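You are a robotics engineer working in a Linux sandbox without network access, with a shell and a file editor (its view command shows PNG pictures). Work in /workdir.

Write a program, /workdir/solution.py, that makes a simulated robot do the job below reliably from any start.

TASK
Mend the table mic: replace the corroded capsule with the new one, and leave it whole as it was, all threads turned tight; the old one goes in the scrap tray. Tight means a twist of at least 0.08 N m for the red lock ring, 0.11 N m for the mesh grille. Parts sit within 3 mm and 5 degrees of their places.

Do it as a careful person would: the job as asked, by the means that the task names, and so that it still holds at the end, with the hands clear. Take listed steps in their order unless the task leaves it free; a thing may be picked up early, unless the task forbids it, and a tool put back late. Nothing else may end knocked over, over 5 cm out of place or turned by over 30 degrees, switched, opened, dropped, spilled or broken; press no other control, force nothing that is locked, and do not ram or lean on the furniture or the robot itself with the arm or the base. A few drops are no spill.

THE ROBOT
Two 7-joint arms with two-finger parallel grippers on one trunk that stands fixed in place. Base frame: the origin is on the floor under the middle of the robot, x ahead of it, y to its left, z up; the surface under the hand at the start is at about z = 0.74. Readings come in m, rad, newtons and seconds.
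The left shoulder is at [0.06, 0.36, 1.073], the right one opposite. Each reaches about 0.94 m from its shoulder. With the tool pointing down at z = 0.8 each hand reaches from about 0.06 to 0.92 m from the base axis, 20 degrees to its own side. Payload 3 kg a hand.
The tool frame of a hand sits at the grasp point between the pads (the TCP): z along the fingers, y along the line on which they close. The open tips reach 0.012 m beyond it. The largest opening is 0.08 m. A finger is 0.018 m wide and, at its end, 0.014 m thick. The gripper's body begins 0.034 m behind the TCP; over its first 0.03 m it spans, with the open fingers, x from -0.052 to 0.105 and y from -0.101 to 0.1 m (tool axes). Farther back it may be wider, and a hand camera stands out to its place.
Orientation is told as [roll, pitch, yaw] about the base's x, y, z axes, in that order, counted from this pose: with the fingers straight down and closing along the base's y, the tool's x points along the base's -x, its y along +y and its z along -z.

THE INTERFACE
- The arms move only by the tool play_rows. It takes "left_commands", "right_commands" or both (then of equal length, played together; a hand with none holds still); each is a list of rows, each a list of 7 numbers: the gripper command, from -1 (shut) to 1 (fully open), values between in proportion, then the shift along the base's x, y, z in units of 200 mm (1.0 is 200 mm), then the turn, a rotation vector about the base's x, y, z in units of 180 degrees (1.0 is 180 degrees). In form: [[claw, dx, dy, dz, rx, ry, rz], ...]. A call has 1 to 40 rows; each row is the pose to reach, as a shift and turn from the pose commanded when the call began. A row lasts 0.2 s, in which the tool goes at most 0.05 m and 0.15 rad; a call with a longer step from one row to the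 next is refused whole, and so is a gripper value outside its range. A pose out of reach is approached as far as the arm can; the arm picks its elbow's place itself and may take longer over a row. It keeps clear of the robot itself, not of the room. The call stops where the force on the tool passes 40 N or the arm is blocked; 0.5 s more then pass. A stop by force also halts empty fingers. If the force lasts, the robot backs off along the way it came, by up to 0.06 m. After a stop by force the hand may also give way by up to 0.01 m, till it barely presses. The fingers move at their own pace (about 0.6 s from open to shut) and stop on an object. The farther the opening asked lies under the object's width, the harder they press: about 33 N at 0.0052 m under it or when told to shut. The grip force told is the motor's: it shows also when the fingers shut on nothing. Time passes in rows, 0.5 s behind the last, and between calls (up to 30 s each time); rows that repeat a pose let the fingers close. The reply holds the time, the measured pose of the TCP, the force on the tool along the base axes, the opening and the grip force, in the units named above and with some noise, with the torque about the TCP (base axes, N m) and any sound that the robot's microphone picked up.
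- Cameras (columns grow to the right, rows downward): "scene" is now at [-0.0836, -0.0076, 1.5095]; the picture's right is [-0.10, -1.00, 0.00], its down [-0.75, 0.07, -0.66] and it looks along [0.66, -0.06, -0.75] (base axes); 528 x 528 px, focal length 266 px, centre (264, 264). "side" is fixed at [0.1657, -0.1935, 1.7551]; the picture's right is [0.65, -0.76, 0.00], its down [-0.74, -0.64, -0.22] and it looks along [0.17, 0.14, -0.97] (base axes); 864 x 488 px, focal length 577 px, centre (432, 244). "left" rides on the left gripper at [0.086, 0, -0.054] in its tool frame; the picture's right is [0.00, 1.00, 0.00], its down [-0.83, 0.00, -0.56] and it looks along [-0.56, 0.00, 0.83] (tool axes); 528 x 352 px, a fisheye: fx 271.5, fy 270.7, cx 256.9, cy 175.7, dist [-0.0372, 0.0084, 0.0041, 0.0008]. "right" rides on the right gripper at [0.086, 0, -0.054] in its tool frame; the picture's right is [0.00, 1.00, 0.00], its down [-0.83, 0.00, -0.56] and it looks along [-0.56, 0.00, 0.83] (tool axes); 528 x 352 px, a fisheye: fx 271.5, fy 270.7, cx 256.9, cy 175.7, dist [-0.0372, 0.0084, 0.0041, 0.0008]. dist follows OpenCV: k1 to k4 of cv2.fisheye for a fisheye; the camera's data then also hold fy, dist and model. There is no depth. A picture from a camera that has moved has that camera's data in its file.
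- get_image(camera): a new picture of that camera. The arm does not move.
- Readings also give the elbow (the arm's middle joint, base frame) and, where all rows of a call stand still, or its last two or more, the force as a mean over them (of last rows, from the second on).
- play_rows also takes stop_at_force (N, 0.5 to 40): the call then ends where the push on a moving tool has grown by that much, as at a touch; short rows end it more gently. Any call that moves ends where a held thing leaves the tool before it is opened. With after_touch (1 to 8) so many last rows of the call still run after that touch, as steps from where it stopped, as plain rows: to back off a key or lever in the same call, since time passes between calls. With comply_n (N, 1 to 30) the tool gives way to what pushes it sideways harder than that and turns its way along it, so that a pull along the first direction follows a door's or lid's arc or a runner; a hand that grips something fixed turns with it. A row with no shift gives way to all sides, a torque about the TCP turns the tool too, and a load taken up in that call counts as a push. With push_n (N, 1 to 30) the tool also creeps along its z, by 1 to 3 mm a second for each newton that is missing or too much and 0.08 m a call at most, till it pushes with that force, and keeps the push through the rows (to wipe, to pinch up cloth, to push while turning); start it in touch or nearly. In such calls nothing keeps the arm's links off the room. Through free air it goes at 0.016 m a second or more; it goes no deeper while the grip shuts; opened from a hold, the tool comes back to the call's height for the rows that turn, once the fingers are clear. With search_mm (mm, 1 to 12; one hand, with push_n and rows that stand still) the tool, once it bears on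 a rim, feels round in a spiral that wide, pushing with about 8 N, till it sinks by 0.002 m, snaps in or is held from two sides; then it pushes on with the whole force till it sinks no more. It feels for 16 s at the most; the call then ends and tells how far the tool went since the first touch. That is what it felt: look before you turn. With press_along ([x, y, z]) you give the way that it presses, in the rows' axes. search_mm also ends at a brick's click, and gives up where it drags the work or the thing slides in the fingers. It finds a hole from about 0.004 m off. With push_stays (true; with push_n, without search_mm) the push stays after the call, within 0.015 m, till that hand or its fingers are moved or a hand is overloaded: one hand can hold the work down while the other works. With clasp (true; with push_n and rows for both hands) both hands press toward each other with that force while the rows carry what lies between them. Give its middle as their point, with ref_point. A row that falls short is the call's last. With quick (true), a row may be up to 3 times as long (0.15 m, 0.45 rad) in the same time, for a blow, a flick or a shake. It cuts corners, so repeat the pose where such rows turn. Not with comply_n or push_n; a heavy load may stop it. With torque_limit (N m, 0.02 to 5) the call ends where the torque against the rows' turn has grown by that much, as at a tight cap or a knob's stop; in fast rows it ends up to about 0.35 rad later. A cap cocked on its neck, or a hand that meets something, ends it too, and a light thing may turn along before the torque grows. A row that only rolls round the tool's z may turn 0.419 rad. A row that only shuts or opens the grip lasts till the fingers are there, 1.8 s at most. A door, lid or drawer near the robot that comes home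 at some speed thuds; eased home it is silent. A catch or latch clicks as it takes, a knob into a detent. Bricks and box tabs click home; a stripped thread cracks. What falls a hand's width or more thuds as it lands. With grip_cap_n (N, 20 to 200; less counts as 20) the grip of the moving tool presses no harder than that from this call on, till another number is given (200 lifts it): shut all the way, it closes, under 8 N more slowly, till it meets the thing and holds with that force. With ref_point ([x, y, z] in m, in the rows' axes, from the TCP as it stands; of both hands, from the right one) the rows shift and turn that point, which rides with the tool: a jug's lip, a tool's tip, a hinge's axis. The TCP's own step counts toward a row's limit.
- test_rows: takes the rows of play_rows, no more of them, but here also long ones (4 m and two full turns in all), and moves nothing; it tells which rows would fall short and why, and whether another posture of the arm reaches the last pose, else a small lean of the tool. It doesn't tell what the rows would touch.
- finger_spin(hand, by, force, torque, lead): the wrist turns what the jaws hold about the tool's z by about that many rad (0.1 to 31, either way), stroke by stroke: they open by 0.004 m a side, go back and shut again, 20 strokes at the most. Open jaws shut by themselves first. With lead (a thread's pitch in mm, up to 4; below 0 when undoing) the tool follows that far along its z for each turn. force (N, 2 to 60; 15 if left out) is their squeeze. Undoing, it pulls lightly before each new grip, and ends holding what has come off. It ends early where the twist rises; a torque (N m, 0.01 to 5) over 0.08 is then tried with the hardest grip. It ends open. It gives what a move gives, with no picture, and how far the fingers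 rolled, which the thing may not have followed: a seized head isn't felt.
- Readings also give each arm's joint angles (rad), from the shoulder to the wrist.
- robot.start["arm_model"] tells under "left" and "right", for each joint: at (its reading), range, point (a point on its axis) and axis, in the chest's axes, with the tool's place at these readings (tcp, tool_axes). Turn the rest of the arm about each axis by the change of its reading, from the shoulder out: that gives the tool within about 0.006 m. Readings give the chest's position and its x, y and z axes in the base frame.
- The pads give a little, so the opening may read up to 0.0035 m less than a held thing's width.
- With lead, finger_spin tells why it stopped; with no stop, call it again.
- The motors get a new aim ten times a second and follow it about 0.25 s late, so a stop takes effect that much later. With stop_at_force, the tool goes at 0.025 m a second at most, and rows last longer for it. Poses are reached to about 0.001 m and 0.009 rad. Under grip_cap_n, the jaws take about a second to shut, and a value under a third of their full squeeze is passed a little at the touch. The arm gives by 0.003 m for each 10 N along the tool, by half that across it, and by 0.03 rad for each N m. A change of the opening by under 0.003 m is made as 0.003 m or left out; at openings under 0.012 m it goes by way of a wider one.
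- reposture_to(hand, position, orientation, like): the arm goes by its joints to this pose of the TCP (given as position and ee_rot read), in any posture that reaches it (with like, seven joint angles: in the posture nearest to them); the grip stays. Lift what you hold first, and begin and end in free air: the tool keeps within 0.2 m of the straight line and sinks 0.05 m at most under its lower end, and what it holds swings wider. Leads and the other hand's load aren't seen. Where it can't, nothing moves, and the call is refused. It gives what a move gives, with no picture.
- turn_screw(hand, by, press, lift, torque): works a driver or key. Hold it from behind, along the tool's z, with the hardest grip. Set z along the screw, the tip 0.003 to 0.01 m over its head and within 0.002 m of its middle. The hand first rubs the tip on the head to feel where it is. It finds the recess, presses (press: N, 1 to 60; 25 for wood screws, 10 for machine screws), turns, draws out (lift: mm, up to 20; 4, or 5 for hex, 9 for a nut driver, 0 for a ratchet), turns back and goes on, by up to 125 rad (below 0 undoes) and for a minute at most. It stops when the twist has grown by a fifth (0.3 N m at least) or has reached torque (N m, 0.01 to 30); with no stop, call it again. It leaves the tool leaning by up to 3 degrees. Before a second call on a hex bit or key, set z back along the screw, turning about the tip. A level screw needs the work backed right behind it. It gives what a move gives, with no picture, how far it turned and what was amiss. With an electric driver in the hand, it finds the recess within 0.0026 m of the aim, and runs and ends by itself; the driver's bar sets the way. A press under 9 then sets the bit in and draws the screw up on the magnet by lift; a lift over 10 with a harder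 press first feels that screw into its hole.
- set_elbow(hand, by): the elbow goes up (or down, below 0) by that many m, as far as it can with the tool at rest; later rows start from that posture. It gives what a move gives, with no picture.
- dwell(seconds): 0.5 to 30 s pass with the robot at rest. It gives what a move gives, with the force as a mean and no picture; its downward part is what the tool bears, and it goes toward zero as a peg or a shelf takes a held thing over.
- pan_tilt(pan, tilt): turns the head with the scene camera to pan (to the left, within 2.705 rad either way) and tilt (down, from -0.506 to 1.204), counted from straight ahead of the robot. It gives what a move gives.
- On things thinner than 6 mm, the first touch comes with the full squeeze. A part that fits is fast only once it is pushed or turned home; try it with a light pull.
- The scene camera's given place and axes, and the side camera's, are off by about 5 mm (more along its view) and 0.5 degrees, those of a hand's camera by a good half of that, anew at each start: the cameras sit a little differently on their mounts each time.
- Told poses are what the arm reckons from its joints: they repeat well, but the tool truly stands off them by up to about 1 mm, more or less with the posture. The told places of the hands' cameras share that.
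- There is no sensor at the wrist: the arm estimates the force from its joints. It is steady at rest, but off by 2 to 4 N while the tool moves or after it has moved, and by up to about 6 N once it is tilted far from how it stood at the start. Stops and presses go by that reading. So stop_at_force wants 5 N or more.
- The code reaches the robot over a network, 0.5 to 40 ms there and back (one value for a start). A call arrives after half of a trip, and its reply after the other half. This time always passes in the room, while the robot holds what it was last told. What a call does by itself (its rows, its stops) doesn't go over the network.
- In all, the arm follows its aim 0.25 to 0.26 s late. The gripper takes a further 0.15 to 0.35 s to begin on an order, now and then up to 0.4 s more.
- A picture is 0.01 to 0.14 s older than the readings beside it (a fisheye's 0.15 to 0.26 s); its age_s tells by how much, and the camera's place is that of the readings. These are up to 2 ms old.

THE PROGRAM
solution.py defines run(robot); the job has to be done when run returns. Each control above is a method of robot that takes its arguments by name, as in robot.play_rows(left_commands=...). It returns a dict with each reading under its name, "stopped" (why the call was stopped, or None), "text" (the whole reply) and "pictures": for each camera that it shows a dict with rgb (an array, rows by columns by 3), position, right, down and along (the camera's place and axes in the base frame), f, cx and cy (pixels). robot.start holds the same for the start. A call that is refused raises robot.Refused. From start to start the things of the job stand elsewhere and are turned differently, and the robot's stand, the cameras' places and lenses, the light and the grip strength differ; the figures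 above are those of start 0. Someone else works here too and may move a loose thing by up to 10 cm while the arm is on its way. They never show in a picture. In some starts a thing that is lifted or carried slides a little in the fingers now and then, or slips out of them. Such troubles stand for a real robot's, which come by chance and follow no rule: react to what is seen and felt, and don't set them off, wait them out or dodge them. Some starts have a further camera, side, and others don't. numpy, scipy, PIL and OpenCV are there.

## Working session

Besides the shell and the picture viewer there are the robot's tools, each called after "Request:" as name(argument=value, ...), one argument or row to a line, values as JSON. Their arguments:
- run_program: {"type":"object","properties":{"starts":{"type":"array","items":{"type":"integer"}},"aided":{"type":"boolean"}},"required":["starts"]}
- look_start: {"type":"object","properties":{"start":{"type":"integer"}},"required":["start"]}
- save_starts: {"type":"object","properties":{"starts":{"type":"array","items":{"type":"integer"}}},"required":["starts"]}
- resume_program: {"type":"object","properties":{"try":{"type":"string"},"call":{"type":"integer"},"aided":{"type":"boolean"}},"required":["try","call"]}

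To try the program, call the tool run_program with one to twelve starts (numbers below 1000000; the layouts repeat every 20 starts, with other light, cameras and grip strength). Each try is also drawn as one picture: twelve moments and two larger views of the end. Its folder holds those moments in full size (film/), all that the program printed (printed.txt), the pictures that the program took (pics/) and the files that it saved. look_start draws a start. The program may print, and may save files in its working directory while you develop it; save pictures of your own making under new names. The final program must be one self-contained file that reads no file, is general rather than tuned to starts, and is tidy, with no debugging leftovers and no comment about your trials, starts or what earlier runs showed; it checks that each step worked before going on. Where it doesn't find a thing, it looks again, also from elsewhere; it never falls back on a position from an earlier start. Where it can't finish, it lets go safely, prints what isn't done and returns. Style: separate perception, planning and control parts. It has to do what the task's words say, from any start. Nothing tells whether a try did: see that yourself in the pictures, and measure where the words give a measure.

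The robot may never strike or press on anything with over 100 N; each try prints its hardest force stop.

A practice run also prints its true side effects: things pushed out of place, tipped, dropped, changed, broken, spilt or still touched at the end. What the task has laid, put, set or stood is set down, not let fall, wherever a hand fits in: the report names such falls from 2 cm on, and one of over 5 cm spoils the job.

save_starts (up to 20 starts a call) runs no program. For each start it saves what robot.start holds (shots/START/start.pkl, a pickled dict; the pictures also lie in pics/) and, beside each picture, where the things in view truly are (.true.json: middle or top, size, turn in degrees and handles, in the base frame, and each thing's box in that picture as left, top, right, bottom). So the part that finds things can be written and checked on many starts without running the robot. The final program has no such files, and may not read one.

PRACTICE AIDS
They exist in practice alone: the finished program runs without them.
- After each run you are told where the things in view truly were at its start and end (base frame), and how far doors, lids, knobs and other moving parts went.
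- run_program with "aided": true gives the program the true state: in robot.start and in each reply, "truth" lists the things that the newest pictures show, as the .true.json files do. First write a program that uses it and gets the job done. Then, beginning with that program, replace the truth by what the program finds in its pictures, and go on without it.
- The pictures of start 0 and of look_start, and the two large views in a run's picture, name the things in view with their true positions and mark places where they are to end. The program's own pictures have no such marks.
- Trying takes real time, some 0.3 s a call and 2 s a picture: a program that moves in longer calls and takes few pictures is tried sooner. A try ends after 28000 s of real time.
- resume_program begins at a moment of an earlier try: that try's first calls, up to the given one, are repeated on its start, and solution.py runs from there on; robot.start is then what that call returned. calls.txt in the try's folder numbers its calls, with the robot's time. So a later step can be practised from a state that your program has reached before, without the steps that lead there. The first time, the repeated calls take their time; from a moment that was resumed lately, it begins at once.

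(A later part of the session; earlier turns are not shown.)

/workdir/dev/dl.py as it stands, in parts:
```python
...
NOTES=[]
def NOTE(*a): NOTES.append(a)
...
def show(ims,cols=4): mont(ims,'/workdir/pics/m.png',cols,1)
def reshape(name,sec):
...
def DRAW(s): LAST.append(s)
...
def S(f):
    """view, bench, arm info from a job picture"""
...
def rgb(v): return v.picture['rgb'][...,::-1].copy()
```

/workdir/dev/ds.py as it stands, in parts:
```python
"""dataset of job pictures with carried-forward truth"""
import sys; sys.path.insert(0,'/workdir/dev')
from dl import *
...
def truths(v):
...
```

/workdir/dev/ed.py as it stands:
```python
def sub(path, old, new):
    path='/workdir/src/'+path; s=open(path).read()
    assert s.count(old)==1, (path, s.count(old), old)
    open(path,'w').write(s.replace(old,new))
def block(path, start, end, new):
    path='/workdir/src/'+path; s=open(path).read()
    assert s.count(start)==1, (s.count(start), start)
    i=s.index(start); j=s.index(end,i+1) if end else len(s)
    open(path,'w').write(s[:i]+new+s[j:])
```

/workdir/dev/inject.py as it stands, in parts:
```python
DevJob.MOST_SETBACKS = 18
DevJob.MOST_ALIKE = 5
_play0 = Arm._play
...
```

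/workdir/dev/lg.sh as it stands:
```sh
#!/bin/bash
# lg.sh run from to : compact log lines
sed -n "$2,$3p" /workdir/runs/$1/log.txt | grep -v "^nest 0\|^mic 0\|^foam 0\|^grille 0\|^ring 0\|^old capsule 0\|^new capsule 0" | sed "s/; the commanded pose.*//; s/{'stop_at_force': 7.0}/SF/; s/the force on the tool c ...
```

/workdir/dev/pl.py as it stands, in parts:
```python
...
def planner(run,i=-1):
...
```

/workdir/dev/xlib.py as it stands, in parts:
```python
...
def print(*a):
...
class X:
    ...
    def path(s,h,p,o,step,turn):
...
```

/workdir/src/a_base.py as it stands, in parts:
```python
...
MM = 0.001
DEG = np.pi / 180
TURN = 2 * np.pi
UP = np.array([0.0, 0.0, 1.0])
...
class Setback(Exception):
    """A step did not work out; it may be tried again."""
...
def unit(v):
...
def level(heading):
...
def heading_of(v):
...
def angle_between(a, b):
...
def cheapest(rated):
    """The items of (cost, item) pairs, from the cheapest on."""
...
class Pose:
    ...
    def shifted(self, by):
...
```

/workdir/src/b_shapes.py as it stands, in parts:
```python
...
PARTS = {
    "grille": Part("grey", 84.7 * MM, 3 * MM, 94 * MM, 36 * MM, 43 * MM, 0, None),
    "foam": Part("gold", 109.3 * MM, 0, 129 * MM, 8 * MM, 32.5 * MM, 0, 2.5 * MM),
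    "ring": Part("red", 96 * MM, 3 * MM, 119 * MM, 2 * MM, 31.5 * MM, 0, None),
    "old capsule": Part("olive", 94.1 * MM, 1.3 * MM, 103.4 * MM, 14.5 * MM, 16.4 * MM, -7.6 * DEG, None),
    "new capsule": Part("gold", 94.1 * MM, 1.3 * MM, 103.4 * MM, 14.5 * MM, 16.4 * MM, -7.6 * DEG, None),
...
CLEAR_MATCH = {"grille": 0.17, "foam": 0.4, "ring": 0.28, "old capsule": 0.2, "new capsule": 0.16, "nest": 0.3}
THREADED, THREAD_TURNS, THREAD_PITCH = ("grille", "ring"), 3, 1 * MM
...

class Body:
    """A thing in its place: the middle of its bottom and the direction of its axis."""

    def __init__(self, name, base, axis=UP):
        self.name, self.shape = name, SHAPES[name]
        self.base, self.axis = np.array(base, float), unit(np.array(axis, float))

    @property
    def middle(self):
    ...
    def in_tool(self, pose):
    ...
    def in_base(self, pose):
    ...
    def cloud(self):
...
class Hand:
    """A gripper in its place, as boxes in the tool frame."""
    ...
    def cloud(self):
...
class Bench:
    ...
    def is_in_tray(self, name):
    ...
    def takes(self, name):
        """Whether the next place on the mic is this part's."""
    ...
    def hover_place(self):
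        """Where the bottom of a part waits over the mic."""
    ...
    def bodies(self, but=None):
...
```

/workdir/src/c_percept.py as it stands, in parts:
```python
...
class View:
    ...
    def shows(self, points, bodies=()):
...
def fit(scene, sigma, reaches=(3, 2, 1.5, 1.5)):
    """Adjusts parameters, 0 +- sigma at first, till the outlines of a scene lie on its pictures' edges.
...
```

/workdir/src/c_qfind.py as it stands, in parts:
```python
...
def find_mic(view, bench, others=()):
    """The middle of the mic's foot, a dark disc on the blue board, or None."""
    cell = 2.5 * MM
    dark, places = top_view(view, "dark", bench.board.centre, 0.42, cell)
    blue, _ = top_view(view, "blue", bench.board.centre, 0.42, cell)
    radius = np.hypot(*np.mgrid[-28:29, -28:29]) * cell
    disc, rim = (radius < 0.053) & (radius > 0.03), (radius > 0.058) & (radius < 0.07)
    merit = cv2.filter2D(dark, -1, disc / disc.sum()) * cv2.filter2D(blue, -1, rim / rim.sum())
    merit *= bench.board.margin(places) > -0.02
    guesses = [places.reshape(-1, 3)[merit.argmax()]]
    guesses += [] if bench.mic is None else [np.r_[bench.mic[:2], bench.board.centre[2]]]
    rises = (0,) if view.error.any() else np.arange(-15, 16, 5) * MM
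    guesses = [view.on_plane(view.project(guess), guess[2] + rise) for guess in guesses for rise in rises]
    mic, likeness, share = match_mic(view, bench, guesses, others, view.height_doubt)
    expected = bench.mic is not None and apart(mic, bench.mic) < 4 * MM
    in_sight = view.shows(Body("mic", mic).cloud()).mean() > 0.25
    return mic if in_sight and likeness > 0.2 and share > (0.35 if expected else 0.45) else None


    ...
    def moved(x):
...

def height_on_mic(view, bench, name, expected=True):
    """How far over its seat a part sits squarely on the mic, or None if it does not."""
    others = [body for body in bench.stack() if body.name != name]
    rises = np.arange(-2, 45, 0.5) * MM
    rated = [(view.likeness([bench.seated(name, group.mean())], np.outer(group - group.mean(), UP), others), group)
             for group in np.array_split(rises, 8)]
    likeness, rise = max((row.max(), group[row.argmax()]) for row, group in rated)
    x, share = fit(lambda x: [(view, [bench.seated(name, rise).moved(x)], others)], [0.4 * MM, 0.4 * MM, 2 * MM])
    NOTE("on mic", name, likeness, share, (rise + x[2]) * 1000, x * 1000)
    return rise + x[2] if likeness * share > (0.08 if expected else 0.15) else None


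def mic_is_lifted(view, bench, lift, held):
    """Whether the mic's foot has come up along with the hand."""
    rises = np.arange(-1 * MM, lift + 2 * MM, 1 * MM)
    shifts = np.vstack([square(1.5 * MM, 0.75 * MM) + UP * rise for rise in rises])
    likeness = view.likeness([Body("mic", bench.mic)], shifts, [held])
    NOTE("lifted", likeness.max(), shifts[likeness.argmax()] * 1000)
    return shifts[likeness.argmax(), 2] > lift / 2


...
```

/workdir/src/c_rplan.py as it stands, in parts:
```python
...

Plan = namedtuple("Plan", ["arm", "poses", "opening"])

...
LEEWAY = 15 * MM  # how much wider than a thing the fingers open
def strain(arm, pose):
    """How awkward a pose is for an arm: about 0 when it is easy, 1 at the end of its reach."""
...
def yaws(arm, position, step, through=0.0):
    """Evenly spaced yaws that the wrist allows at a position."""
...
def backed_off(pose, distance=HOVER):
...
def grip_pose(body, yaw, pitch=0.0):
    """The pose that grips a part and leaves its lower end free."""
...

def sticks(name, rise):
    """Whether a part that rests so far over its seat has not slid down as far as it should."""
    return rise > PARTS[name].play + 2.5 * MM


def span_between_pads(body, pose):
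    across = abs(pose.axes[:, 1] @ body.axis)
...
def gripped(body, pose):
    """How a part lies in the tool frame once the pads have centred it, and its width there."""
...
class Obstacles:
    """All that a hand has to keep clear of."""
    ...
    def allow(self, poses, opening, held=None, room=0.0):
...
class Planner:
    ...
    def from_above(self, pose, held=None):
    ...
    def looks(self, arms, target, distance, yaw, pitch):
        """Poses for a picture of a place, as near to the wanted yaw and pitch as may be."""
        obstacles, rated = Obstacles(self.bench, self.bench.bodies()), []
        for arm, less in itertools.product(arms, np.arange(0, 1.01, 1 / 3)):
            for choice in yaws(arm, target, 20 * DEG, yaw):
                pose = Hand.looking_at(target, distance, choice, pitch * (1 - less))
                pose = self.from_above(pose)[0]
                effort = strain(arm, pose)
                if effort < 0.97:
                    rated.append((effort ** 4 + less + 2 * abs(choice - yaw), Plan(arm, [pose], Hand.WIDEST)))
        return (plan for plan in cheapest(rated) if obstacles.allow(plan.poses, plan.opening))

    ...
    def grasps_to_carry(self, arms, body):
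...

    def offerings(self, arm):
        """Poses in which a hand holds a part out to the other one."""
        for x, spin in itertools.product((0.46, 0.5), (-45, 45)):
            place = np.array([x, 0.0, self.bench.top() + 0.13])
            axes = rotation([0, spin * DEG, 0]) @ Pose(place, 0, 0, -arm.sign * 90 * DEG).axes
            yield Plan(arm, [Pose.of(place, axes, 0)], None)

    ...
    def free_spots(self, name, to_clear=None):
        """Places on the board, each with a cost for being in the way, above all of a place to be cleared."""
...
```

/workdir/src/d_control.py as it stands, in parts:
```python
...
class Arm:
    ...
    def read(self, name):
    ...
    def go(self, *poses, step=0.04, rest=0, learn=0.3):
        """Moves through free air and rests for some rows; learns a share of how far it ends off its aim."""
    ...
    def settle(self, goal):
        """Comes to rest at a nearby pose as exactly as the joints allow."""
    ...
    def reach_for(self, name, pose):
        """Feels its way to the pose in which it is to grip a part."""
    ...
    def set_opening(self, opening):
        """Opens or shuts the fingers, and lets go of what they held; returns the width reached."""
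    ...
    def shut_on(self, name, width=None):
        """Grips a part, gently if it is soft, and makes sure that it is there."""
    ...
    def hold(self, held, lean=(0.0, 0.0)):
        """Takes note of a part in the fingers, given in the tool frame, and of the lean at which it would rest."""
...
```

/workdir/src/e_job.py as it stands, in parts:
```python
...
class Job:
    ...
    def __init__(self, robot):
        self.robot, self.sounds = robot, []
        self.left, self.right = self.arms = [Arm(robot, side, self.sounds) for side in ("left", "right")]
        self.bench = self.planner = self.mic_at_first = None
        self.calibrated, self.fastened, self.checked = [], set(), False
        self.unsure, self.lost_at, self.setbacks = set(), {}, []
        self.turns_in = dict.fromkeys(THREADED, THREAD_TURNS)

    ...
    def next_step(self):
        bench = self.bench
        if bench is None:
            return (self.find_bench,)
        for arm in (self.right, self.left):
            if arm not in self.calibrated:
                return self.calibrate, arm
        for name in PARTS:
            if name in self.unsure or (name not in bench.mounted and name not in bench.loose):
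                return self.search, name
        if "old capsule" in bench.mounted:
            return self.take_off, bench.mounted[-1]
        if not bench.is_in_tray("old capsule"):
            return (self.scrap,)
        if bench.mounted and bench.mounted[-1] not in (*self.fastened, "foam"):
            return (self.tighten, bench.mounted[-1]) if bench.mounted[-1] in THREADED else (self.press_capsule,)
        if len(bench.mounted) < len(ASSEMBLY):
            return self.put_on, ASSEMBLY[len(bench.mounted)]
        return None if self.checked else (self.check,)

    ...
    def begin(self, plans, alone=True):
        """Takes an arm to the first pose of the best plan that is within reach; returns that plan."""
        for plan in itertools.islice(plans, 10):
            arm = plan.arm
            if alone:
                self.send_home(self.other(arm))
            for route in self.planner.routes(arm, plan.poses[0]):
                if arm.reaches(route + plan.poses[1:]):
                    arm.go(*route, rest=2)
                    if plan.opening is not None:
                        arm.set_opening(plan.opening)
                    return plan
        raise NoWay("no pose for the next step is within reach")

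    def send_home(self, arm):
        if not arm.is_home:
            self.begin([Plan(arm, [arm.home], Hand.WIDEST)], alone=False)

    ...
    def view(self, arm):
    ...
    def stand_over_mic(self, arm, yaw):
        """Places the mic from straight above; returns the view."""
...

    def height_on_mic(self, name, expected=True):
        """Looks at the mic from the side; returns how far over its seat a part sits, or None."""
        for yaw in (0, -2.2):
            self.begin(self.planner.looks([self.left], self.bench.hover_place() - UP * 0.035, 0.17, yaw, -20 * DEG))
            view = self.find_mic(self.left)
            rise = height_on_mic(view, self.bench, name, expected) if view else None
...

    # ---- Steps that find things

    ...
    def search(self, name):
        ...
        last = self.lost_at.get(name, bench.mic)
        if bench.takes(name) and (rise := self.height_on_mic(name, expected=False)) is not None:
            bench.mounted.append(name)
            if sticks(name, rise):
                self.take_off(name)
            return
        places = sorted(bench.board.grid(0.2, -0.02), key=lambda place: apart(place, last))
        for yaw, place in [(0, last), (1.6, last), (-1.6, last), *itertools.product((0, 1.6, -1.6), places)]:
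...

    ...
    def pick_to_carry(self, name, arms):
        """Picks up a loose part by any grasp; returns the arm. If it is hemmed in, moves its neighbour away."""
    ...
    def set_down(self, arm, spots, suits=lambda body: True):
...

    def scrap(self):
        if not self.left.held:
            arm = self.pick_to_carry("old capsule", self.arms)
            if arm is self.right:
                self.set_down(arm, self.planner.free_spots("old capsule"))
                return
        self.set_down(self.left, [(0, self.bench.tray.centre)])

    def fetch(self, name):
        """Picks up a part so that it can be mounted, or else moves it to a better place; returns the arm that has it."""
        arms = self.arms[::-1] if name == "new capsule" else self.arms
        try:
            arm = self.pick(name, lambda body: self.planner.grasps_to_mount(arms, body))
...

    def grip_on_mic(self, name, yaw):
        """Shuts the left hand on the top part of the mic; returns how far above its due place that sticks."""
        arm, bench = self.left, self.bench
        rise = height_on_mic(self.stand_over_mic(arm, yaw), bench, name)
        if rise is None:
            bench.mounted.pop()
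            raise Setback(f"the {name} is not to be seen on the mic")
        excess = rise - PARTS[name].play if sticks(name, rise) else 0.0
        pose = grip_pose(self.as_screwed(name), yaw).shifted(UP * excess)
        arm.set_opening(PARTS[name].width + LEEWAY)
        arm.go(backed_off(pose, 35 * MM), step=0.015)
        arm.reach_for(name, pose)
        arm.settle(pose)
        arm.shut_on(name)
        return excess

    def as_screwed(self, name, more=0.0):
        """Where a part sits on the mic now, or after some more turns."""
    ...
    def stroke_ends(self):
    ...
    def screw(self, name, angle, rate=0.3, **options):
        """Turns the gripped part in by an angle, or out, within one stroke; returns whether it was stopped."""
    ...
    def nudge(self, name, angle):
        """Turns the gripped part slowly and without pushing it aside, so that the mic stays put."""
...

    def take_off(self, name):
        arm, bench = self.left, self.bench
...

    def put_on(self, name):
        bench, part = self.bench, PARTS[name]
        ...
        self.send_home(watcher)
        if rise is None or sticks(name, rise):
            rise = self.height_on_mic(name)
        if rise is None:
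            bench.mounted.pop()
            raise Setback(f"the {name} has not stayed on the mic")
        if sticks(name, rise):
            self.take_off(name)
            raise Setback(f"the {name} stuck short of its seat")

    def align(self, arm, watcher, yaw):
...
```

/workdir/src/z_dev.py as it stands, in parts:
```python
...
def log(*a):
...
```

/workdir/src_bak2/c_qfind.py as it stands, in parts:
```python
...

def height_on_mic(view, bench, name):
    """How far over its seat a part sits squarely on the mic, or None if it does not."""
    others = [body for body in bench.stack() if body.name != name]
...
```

```bash
cd /workdir; for r in 178 171 173; do echo == $r; grep -n "INJECT\|T red\|T table\|on mic ring\|!!!!!" runs/025_start$r/log.txt | tail -n 32 | head -n 16 | cut -c1-130; done; echo 162; tail -n 52 runs/025_start162/log.txt | head -n 32 | grep -v "^nest\|^mic\|^old" | sed "s/F \[[^]]*\] Tz [^ ]*//" | cut -c1-150
```

```text
== 178
8:      T table mic [0.32, -0.045, 0.8] yaw -90.0 tilt 0
88:      T red lock ring [0.32, -0.045, 0.852] yaw -90.0 tilt 0
142:on mic ring 0.627 0.973 -0.107 [-0.02   0.046 -0.107]
161:      T red lock ring [0.318, -0.048, 0.867] yaw -24.0 tilt 1
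163:      T table mic [0.321, -0.048, 0.8] yaw -68.0 tilt 0
168:      T red lock ring [0.379, 0.315, 0.908] yaw -29.0 tilt 1
179:      T red lock ring [0.38, 0.315, 0.756] yaw -29.0 tilt 0
306:      T red lock ring [0.321, -0.048, 0.898] yaw -44.0 tilt 0
312:INJECT ring [ 0.32  -0.047  0.905]
315:!!!!! the ring slipped out of the fingers
325:      T red lock ring [0.321, -0.047, 0.872] yaw -41.0 tilt 24
330:on mic ring 0.384 0.341 19.852 [0.041 0.133 0.352]
336:on mic ring 0.225 0.280 11.757 [ 0.08   0.004 -0.743]
459:!!!!! the ring is not to be found
469:on mic ring 0.373 0.311 19.813 [ 0.01   0.151 -0.687]
475:on mic ring 0.234 0.343 12.769 [-0.085  0.15  -0.731]
== 171
247:on mic ring 0.573 0.889 3.436 [ 0.1    0.113 -0.064]
257:on mic ring 0.665 1.000 2.320 [ 0.262  0.169 -0.18 ]
267:      T red lock ring [0.472, 0.002, 0.867] yaw 22.0 tilt 0
268:      T table mic [0.471, 0.003, 0.8] yaw -47.0 tilt 0
273:      T red lock ring [0.533, 0.368, 0.906] yaw 37.0 tilt 0
284:      T red lock ring [0.533, 0.367, 0.756] yaw 52.0 tilt 0
363:!!!!! the new capsule had to be moved for a better grip
414:INJECT new capsule [ 0.474 -0.003  0.883]
420:INJECT new capsule [ 0.475 -0.003  0.883]
510:INJECT ring [0.519 0.294 0.914]
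513:!!!!! the ring slipped out of the fingers
521:      T red lock ring [0.522, 0.295, 0.756] yaw 52.0 tilt 0
526:on mic ring 0.071 0.364 -1.776 [0.004 0.032 0.224]
533:on mic ring 0.063 0.354 1.064 [-0.022 -0.017  0.564]
562:INJECT ring [0.469 0.002 0.913]
565:!!!!! the ring slipped out of the fingers
== 173
186:      T red lock ring [0.449, 0.215, 0.907] yaw -158.0 tilt 0
197:      T red lock ring [0.45, 0.215, 0.756] yaw -158.0 tilt 0
221:INJECT old capsule [0.466 0.335 0.9  ]
224:!!!!! the old capsule slipped out of the fingers
288:!!!!! the new capsule had to be moved for a better grip
365:      T red lock ring [0.318, 0.009, 0.897] yaw -68.0 tilt 0
374:INJECT ring [0.32  0.009 0.903]
377:!!!!! the ring slipped out of the fingers
387:      T red lock ring [0.32, 0.01, 0.872] yaw -73.0 tilt 39
392:on mic ring 0.193 0.309 19.060 [ 0.013 -0.132 -0.44 ]
398:on mic ring 0.353 0.431 20.160 [ 0.085 -0.022 -0.84 ]
403:on mic ring 0.244 0.214 16.295 [-0.152 -0.11  -0.705]
404:!!!!! the ring is not to be seen on the mic
415:on mic ring 0.196 0.268 19.066 [ 0.027 -0.036  0.566]
421:on mic ring 0.358 0.390 19.562 [ 0.046 -0.053  0.062]
526:!!!!! the ring is not to be found
162
on mic grille 0.107 0.140 40.763 [-0.024 -0.023 -0.237]
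#435 760.4 l 21 [0.3345, -0.12, 0.9604] [-0.1, 20.0, -0.1]  w 0.08 g 0.0   
#436 pic x064 left 
grille [(1.6, [-0.6, -0.8, -0.0]), (1.6, [-0.6, -0.8, -0.0]), (1.0, [-0.6, -0.8, 0.0])]
#437 test_rows every row is in reach cpu 1.1
#438 763.8 l 9 [0.4536, -0.0152, 0.9253] [0.0, 20.0, 0.0]  w 0.08 g 0.2   
#439 pic x065 left 
grille [(3.1, [-0.6, -0.8, 0.0]), (3.1, [-0.6, -0.8, 0.0]), (3.1, [-0.6, -0.8, 0.0])]
grille [(3.1, [-0.6, -0.8, 0.0]), (3.1, [-0.6, -0.8, 0.0])]
===== put_on ['grille']
#440 test_rows every row is in reach cpu 2.9
#441 771.0 l 18 [0.4211, 0.5099, 1.0938] [-0.1, -0.1, 0.1]  w 0.08 g 0.2   
#442 772.5 l 0 [0.4199, 0.5102, 1.0929] [-0.1, -0.1, 0.2]  w 0.08 g 0.1 {'hand': 'left', 'position': [0.42, 0.5101, 1.0931], 'orientation': [0.0, 0.0,
#444 777.7 l 23 [0.4127, -0.0474, 0.8201] [-129.7, 28.2, -0.4]  w 0.08 g 0.1   
#445 778.8 l 1 [0.4126, -0.0473, 0.8202] [-129.7, 28.2, -0.4]  w 0.059 g 0.0   
#446 pic x066 left 
grille [(1.5, [-0.6, -0.8, 0.0]), (1.5, [-0.6, -0.8, 0.0])]
grille [(1.5, [-0.6, -0.8, 0.0]), (1.5, [-0.6, -0.8, 0.0])]
#447 test_rows every row is in reach cpu 1.6
#448 781.5 l 3 [0.4136, -0.0474, 0.8199] [-129.7, 28.2, -0.4]  w 0.059 g 0.1   
#449 784.2 l 11 [0.43, -0.0268, 0.7719] [-129.5, 27.8, 0.0]  w 0.059 g 0.1 {'stop_at_force': 7.0}  
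#450 786.1 l 1 [0.43, -0.0267, 0.7718] [-129.5, 27.8, 0.0]  w 0.0422 g 35.9   
#451 788.6 l 10 [0.4297, -0.027, 0.9333] [-129.5, 27.8, 0.0]  w 0.0422 g 36.0   
#453 793.0 l 19 [0.3227, -0.147, 0.9501] [-134.9, -61.8, 0.0]  w 0.0422 g 35.9   
#454 pic x067 left 
      T mesh grille [0.322, -0.148, 0.935] yaw -58.0 tilt 0
#456 799.1 l 27 [0.3997, -0.0235, 1.0587] [-0.1, 29.7, -0.1]  w 0.0422 g 36.0   
#457 800.5 l 1 [0.3997, -0.0235, 1.0587] [-0.1, 29.7, -0.1]  w 0.08 g 0.0  ['heard: thud'] 
```

```bash
cd /workdir; cat > /tmp/p9.py <<'EOF'
import sys; sys.path.insert(0,'/workdir/dev')
from ed import *
sub('c_qfind.py','''def mic_is_lifted(''','''def find_on_mic(view, bench, name):
    """A part that has fallen onto the mic, squarely or cocked, or None."""
    stack, seated = bench.stack(), bench.seated(name)
    sideways = np.outer(np.arange(-6, 7, 1.5) * MM, unit(np.cross(UP, seated.middle - view.eye)))
    shifts = (sideways[:, None] + np.outer(np.arange(-6, 6) * MM, UP)).reshape(-1, 3)
    turns = [np.zeros(3)] + [level(heading) * tilt for tilt in np.arange(12, 61, 12) * DEG
                             for heading in np.arange(0, TURN, 0.25 / np.sin(tilt))]
    rated = []
    for rise, turn in itertools.product(np.arange(4 * MM, bench.hover_place()[2] - seated.base[2], 12 * MM), turns):
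        body = seated.moved(UP * rise, turn)
        likeness = view.likeness([body], shifts, stack)
        rated.append((-likeness.max(), body.moved(shifts[likeness.argmax()])))
    fitted = []
    for guess in cheapest(rated)[:4]:
        x, share = fit(lambda x, guess=guess: [(view, [guess.moved(x[:3], x[3:])], stack)], [1.5 * MM] * 3 + [4 * DEG] * 3)
        body = guess.moved(x[:3], x[3:])
        fitted.append((share * view.likeness([body], np.zeros((1, 3)), stack)[0] / CLEAR_MATCH[name], body))
    match, body = max(fitted, key=lambda pair: pair[0])
    NOTE("fallen on mic", name, match, (body.middle - seated.middle) * 1000, np.degrees(angle_between(body.axis, UP)))
    DRAW(body)
    return body if match > 1 else None


def mic_is_lifted(''')
EOF
python3 /tmp/p9.py; cat > dev/onm.py <<'EOF'
import sys; sys.path.insert(0,'/workdir/dev')
from ds import *
import time
def cases(run):
    out=[]; k=None; step=''; n={}
    for l in open(run+'/log.txt'):
        if l.startswith('====='): step=l
        if ' pic x' in l: k=l.split()[2]
        if l.startswith(('on mic','fallen on mic')) and 'search' in step:
            name=[p for p in PARTS if p in l][0]; n[name]=n.get(name,0)+1
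            if n[name]<=6: out.append((os.path.basename(run)+'/'+k,name))
    return out
def one(a):
    f,name=a; v,B=S(f)
    if name in B.mounted: B.mounted.remove(name)
    m=find_mic(v,B)
    if m is None: return f'{f} nomic'
    B.mic=m; t=time.process_time(); find_on_mic(v,B,name); n=NOTES[-1]; tr=truths(v).get(name)
    on=tr is not None and tr[0][2]>0.82
    return f'{f[4:]} {name} {n[2]:.2f} {n[3].round(1)} {n[4]:.0f} {time.process_time()-t:.1f}s '+(f'TRUE {((tr[0]-B.seated(name).middle)*1000).round(1)} {tr[1]}' if on else '')
if __name__=='__main__':
    from multiprocessing import Pool
    jobs=[c for p in sys.argv[1:] for r in sorted(glob.glob('/workdir/runs/'+p+'*')) for c in cases(r)]
    with Pool(2) as p:
        for s in p.map(one,jobs): print(s)
EOF
python3 dev/onm.py 025_ 024_ 021_start156 | sed 's/start//' > /tmp/o.txt; grep TRUE /tmp/o.txt; grep -v TRUE /tmp/o.txt | awk '{n=$2; m=$3; if ($3=="capsule") m=$4; if (m>mx[n]) {mx[n]=m; l[n]=$0}; c[n]++} END {for (n in mx) print c[n], l[n]}'
python3 - <<'EOF'
import sys; sys.path.insert(0,'/workdir/dev')
from dl import *
v,B=S('025_start162/x067'); v.hands.append(v.load); print(find_mic(v,B),NOTES[-1],v.shows(Body('mic',B.mic).cloud()).mean()); show([rgb(v)],1)
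EOF
```

```text
161/x059 foam 2.04 [0.  0.  0.3] 1 0.9s TRUE [-1.2  0.9  1.7] 0
161/x062 grille 2.62 [-1.3 -0.4  2.4] 1 2.4s TRUE [-3.5  0.8  3.9] 0
162/x048 ring 1.96 [0.2 0.  3.3] 0 1.1s TRUE [0.3 0.1 4.2] 0
164/x028 ring 2.03 [ 0.9 -0.1  2.8] 0 1.1s TRUE [-0.7 -2.1  4. ] 0
164/x056 ring 1.98 [ 0.6 -0.1  3. ] 0 1.1s TRUE [-0.7 -2.7  4. ] 0
167/x017 grille 2.70 [-0.3 -0.1  3.8] 0 2.4s TRUE [ 0.7 -0.3  3.8] 0
167/x046 new capsule 2.96 [-1.  -0.1  1.8] 1 0.6s TRUE [0.9 0.2 2.1] 0
171/x021 foam 2.07 [ 0.7 -0.   0.4] 2 1.0s TRUE [2.8 0.7 1.4] 0
171/x031 ring 1.84 [0.4 0.2 3.2] 0 1.5s TRUE [2.1 1.3 4.3] 0
171/x065 ring 2.31 [ 0.3 -1.1 21.2] 22 1.5s TRUE [ 1.2 -0.5 22.2] 22
171/x066 ring 1.45 [ 0.2  0.  22.4] 22 1.4s TRUE [ 1.9 -0.4 21.9] 22
171/x094 ring 2.35 [ 0.2 -1.2 21.2] 21 1.1s TRUE [ 1.3 -0.2 22. ] 22
173/x046 ring 1.74 [ 0.   1.5 22.4] 39 1.6s TRUE [ 0.4  1.  21.3] 39
173/x047 ring 2.02 [ 1.1  0.7 19.8] 42 1.6s TRUE [ 0.3  1.  21.4] 39
173/x048 ring 2.09 [ 2.   1.8 20.9] 39 1.8s TRUE [ 0.5  1.3 21.4] 39
173/x049 ring 1.19 [ 0.   0.8 20.7] 45 1.5s TRUE [ 0.4  1.3 21.3] 39
173/x050 ring 1.97 [ 1.1  0.9 19.9] 42 1.5s TRUE [ 0.3  0.9 21.3] 39
173/x072 ring 1.79 [ 0.2  1.5 22.2] 39 1.5s TRUE [ 0.5  1.1 21.3] 39
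178/x041 ring 2.24 [ 0.6  0.4 20.7] 24 1.6s TRUE [ 0.2 -0.7 21.5] 24
178/x042 ring 1.60 [ 0.2  0.5 20.5] 24 1.6s TRUE [ 0.6 -0.7 21.5] 24
178/x067 ring 2.21 [ 0.3  0.4 20.8] 24 1.6s TRUE [ 0.1 -0.6 21.3] 24
178/x068 ring 1.62 [ 0.1  0.3 20.5] 23 1.6s TRUE [ 0.5 -0.4 21.3] 24
178/x094 ring 2.22 [ 0.6  0.4 20.7] 24 1.6s TRUE [ 0.6 -0.6 21.5] 24
178/x095 ring 1.70 [ 0.1  0.4 20.5] 23 1.6s TRUE [ 0.5 -0.6 21.4] 24
10 169/x036 new capsule 0.53 [-0.4  3.5 -2.9] 60 0.8s 
25 161/x016 grille 1.84 [ 1.   1.2 52.3] 61 2.4s 
6 162/x043 ring 0.34 [-0.2  6.3 23.7] 27 1.1s 
16 161/x032 old capsule 0.47 [-3.9  2.5 -1.7] 61 0.8s 
12 172/x021 foam 0.44 [ 2.3 -0.8 30. ] 64 1.3s 
None ('mic', np.float64(0.3318193358940093), np.float64(0.9466019417475728), array([-0., -0.,  0.])) 0.06260575296108291
```

View /workdir/pics/m.png

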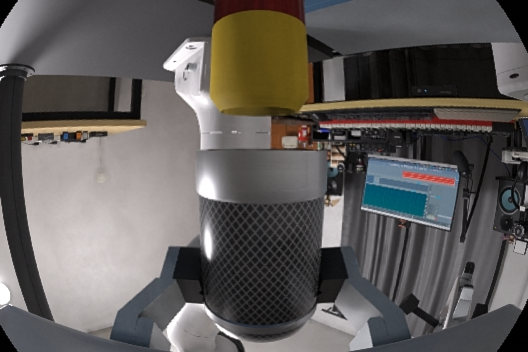

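```bash
cd /workdir; cat > /tmp/p10.py <<'EOF'
import sys; sys.path.insert(0,'/workdir/dev')
from ed import *
sub('c_qfind.py','''    in_sight = view.shows(Body("mic", mic).cloud()).mean() > 0.25
''','''    in_sight = max(view.shows(body.cloud()).mean() for body in bench.stack(mic)) > 0.3
''')
sub('c_qfind.py','''def height_on_mic(view, bench, name, expected=True):
    """How far over its seat a part sits squarely on the mic, or None if it does not."""''','''def height_on_mic(view, bench, name):
    """How far over its seat a part sits that has slid squarely down onto the mic, or None if it has not."""''')
sub('c_qfind.py','''    rises = np.arange(-2, 45, 0.5) * MM
''','''    rises = np.arange(-2, 22, 0.5) * MM
''')
sub('c_qfind.py','''np.array_split(rises, 8)]''','''np.array_split(rises, 4)]''')
sub('c_qfind.py','''    return rise + x[2] if likeness * share > (0.08 if expected else 0.15) else None
''','''    return rise + x[2] if likeness * share > 0.08 and not sticks(name, rise + x[2]) else None
''')
sub('c_rplan.py','''def sticks(name, rise):
    """Whether a part that rests so far over its seat has not slid down as far as it should."""
    return rise > PARTS[name].play + 2.5 * MM


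''','')
sub('b_shapes.py','''class Body:''','''def sticks(name, rise):
    """Whether a part that rests so far over its seat has not slid down as far as it should."""
    return rise > PARTS[name].play + 2.5 * MM


class Body:''')
sub('c_rplan.py','''    def offerings(self, arm):''','''    def liftings(self, arm, body):
        """Grasps along the axis of a part that is cocked on the mic."""
        tilt, rated = angle_between(body.axis, UP), []
        for sign in (1, -1):
            for yaw in yaws(arm, body.middle, TURN, heading_of(sign * body.axis)):
                pose = grip_pose(body, yaw, sign * tilt)
                opening = 2 * body.shape.radius + 1.5 * LEEWAY
                rated.append((strain(arm, pose), Plan(arm, [backed_off(pose), pose], opening)))
        obstacles = Obstacles(self.bench, self.bench.bodies())
        return (plan for plan in cheapest(rated) if obstacles.allow(plan.poses, plan.opening))

    def offerings(self, arm):''')
sub('e_job.py','''                    if plan.opening is not None:''','''                    if not arm.held:''')
for f in ('c_rplan.py',):
    s=open('/workdir/src/'+f).read()
    s=s.replace('''], None)''','''])''').replace('''], Hand.WIDEST))
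''',''']))
''')
    s=s.replace('Plan = namedtuple("Plan", ["arm", "poses", "opening"])','Plan = namedtuple("Plan", ["arm", "poses", "opening"], defaults=[Hand.WIDEST])').replace('Plan(arm, [pose], Hand.WIDEST)','Plan(arm, [pose])')
    open('/workdir/src/'+f,'w').write(s)
s=open('/workdir/src/e_job.py').read(); s=s.replace('], Hand.WIDEST)]','])]'); open('/workdir/src/e_job.py','w').write(s)
block('e_job.py','''    def height_on_mic(self''','''    # ---- Steps that find things''','''    def side_views(self):
        """Views of the top of the mic from several sides."""
        for yaw in (0, -2.2, -1.1):
            self.begin(self.planner.looks([self.left], self.bench.hover_place() - UP * 0.035, 0.17, yaw, -20 * DEG))
            view = self.find_mic(self.left)
            if view:
                yield view

    def height_on_mic(self, name):
        """How far over its seat a part sits on the mic, or None."""
        rises = (height_on_mic(view, self.bench, name) for view in self.side_views())
        return next((rise for rise in rises if rise is not None), None)

    def look_on_mic(self, name):
        """A part that has fallen onto the mic, if two views agree on it, or None."""
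        seen = []
        for body in filter(None, (find_on_mic(view, self.bench, name) for view in self.side_views())):
            for other in seen:
                if np.linalg.norm(body.middle - other.middle) < 7 * MM:
                    return Body(name, (body.base + other.base) / 2, body.axis + other.axis)
            seen.append(body)
        return None

''')
sub('e_job.py','''        if bench.takes(name) and (rise := self.height_on_mic(name, expected=False)) is not None:
            bench.mounted.append(name)
            if sticks(name, rise):
                self.take_off(name)
            return
''','''        if bench.takes(name) and (body := self.look_on_mic(name)):
            if sticks(name, (body.middle - bench.seated(name).middle)[2]) or angle_between(body.axis, UP) > 6 * DEG:
                self.lift_off(body)
            else:
                bench.mounted.append(name)
            return
''')
block('e_job.py','''    def grip_on_mic(self''','''    def as_screwed(self''','''    def grip_on_mic(self, name, yaw):
        """Shuts the left hand on the top part of the mic."""
        arm, bench = self.left, self.bench
        if height_on_mic(self.stand_over_mic(arm, yaw), bench, name) is None:
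            bench.mounted.pop()
            raise Setback(f"the {name} is not to be seen on the mic")
        pose = grip_pose(self.as_screwed(name), yaw)
        arm.set_opening(PARTS[name].width + LEEWAY)
        arm.go(backed_off(pose, 35 * MM), step=0.015)
        arm.reach_for(name, pose)
        arm.settle(pose)
        arm.shut_on(name)

''')
block('e_job.py','''    def take_off(self''','''    def put_on(self''','''    def comes_free(self, held):
        """Lifts the gripped part a little, and goes back if the mic comes along; returns whether it stayed."""
        arm, gripping = self.left, self.left.aim
        arm.go(gripping.shifted(UP * 12 * MM), step=2 * MM, rest=2)
        if mic_is_lifted(self.view(arm), self.bench, 12 * MM, held.in_base(arm.pose)):
            arm.go(gripping, step=2 * MM)
            return False
        return True

    def put_aside(self, held):
        """Takes a part that has come free away from the mic."""
        arm = self.left
        if held.name in THREADED:
            self.turns_in[held.name] = 0.0
        arm.hold(held)
        arm.go(self.planner.from_above(arm.aim, held)[0], step=0.01)
        if held.name == "old capsule":
            self.scrap()
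        else:
            self.set_down(arm, self.planner.free_spots(held.name))

    def take_off(self, name):
        screwed = name in THREADED
        self.grip_on_mic(name, self.stroke_ends()[0] if screwed else 0.0)
        for _ in range(2 if screwed else 0):
            self.nudge(name, -3 * self.NUDGE)
        for _ in range(4 if screwed else 1):
            while screwed and self.turns_in[name] > -0.12:
                if self.screw(name, -(self.turns_in[name] + 0.18) * TURN):
                    raise Setback(f"the {name} does not turn")
            held = self.as_screwed(name).in_tool(self.left.pose)
            if self.comes_free(held):
                self.fastened.discard(self.bench.mounted.pop())
                return self.put_aside(held)
            if screwed:
                self.turns_in[name] = 0.5
        raise Setback(f"the {name} does not come off")

    def lift_off(self, body):
        """Takes a part off the mic that is cocked on it or has stuck short of its seat."""
        arm = self.left
        pose = self.begin(self.planner.liftings(arm, body)).poses[-1]
        arm.reach_for(body.name, pose)
        held, width = gripped(body, arm.pose)
        arm.shut_on(body.name, width)
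        if not self.comes_free(held):
            raise Setback(f"the {body.name} does not come off")
        self.put_aside(held)

''')
sub('e_job.py','''        if rise is None or sticks(name, rise):
            rise = self.height_on_mic(name)
        if rise is None:
            bench.mounted.pop()
            raise Setback(f"the {name} has not stayed on the mic")
        if sticks(name, rise):
            self.take_off(name)
            raise Setback(f"the {name} stuck short of its seat")
''','''        if rise is None:
            bench.mounted.pop()
            raise Setback(f"the {name} is not to be seen on its seat")
''')
# the old capsule is set down, even if it has fallen into the tray
sub('e_job.py','''        if not bench.is_in_tray("old capsule"):
            return (self.scrap,)
''','''        if not (self.scrapped and bench.is_in_tray("old capsule")):
            return (self.scrap,)
''')
sub('e_job.py','''self.calibrated, self.fastened, self.checked = [], set(), False''','''self.calibrated, self.fastened, self.scrapped, self.checked = [], set(), False, False''')
block('e_job.py','''    def scrap(self):''','''    def fetch(self''','''    def scrap(self):
        """Sets the old capsule down in the tray; one that has fallen in is set down anew if a hand can get at it."""
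        bench, name = self.bench, "old capsule"
        if bench.is_in_tray(name) and not next(self.planner.grasps_to_carry([self.left], bench.loose[name]), None):
            self.scrapped = True
            return
        self.scrapped = False
        arm = self.left if self.left.held else self.pick_to_carry(name, self.arms)
        self.set_down(arm, [(0, bench.tray.centre)] if arm is self.left else self.planner.free_spots(name))
        self.scrapped = True

''')
EOF
python3 /tmp/p10.py && python3 build.py dev; grep -n "Plan(" src/*.py | cut -c1-170; echo; for r in 161 173; do n=$(grep -n "passed its limit" runs/025_start$r/log.txt | head -1 | cut -d: -f1); dev/lg.sh 025_start$r $((n-9)) $((n+2)) 200 | sed "s/F \[[^]]*\] Tz [^ ]*//"; echo; done
```

```text
dev 2145 lines
src/c_rplan.py:146:                    rated.append((effort ** 4 + less + 2 * abs(choice - yaw), Plan(arm, [pose])))
src/c_rplan.py:171:                    yield Plan(arm, [backed_off(pose), pose], opening)
src/c_rplan.py:198:                rated.append((strain(arm, pose), Plan(arm, [backed_off(pose), pose], opening)))
src/c_rplan.py:207:            yield Plan(arm, [Pose.of(place, axes, 0)])
src/c_rplan.py:214:            rated.append((abs(pose.yaw), Plan(arm, [backed_off(pose, 0.12), pose], 2 * body.shape.radius + LEEWAY)))
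src/c_rplan.py:230:                yield Plan(arm, [hover, home, backed_off(home)])
src/c_rplan.py:247:        return (Plan(arm, [pose]) for pose in cheapest(rated)
src/c_rplan.py:266:                yield Plan(arm, [poses[0], pose])
src/e_job.py:114:            self.begin([Plan(arm, [arm.home])], alone=False)
src/e_job.py:200:            self.begin([Plan(arm, [Pose(self.bench.hover_place() + UP * 35 * MM, yaw)])])
src/e_job.py:256:                self.begin([Plan(arm, [Pose(bench.hover_place() + UP * 40 * MM, yaw)])])

#136 247.2 l 5 [0.4193, -0.0444, 0.9138] [43.5, -0.1, -0.2]  w 0.0312 g 36.0   
#138 250.3 l 11 [0.4469, 0.2158, 0.9141] [30.7, 0.0, 0.1]  w 0.0312 g 36.5   
#139 pic x026 left 
      T red lock ring [0.447, 0.216, 0.907] yaw -38.0 tilt 0
grille [(2.1, [0.0, 0.0, 1.0]), (2.1, [0.0, 0.0, 1.0])]
foam [(1.9, [0.0, 0.0, 1.0]), (1.9, [0.0, 0.0, 1.0])]
#140 test_rows every row is in reach cpu 1.9
#141 253.4 l 3 [0.4468, 0.2167, 0.9138] [30.2, 0.0, 0.1]  w 0.0312 g 36.2   
#142 255.4 l 7 [0.446, 0.2161, 0.7807] [30.2, 0.1, 0.0]  w 0.0312 g 36.1   
#143 258.1 l 15 [0.4464, 0.217, 0.7629] [30.2, 0.1, 0.1]  w 0.0312 g 36.3 SF ['stopped in row 11  the force on the tool passed its limit at 40 N (the readings are from after t
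#144 259.2 l 8 [0.4462, 0.2171, 0.7629] [30.2, 0.1, 0.1]  w 0.0312 g 36.2 SF ["stopped in row 3  force
#145 260.3 l 1 [0.4462, 0.217, 0.7629] [30.2, 0.1, 0.1]  w 0.0462 g 0.0   

#240 pic x043 left 
grille [(2.2, [0.7, 0.7, 0.0]), (2.2, [0.7, 0.7, -0.0]), (2.4, [0.7, 0.7, 0.0])]
foam [(1.7, [-0.5, -0.9, 0.0]), (1.5, [-0.5, -0.8, 0.0]), (1.5, [-0.4, -0.9, -0.0]), (1.9, [0.0, 0.0, 1.0]), (1.9, [0.0, 0.0, 1.0])]
ring [(2.5, [0.0, 0.0, 1.0]), (2.5, [0.0, 0.0, 1.0])]
#241 423.6 l 1 [0.3165, 0.0094, 0.9251] [0.1, -0.1, 0.3]  w 0.0 g 18.7   cpu 2.4
#242 424.8 l 3 [0.3161, 0.0095, 0.9016] [0.1, -0.1, -0.1]  w 0.0 g 19.2   
#243 426.8 l 9 [0.3167, 0.0092, 0.8914] [0.1, 0.0, -0.1]  w 0.0 g 18.7 SF ["stopped in row 8  force
#244 427.9 l 5 [0.3169, 0.009, 0.8914] [0.1, 0.0, -0.1]  w 0.0 g 18.5 SF ["stopped in row 3  force
#245 429.6 l 16 [0.3173, 0.0086, 0.8903] [0.1, 0.1, 0.0]  w 0.0099 g 0.1 {'stop_at_force': 25} ['heard: snap', 'stopped in row 6  the force on the tool passed its limit at 4
#246 431.3 l 6 [0.3163, 0.0089, 0.9201] [0.1, 0.0, -0.1]  w 0.0 g 0.0   
===== put_on ['ring']
```

```bash
cd /workdir; sed -i 's/^DevJob.MOST_ALIKE = 5/DevJob.MOST_ALIKE = 7/' dev/inject.py; python3 build.py dev dev/inject.py
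```

```text
dev 2163 lines
```

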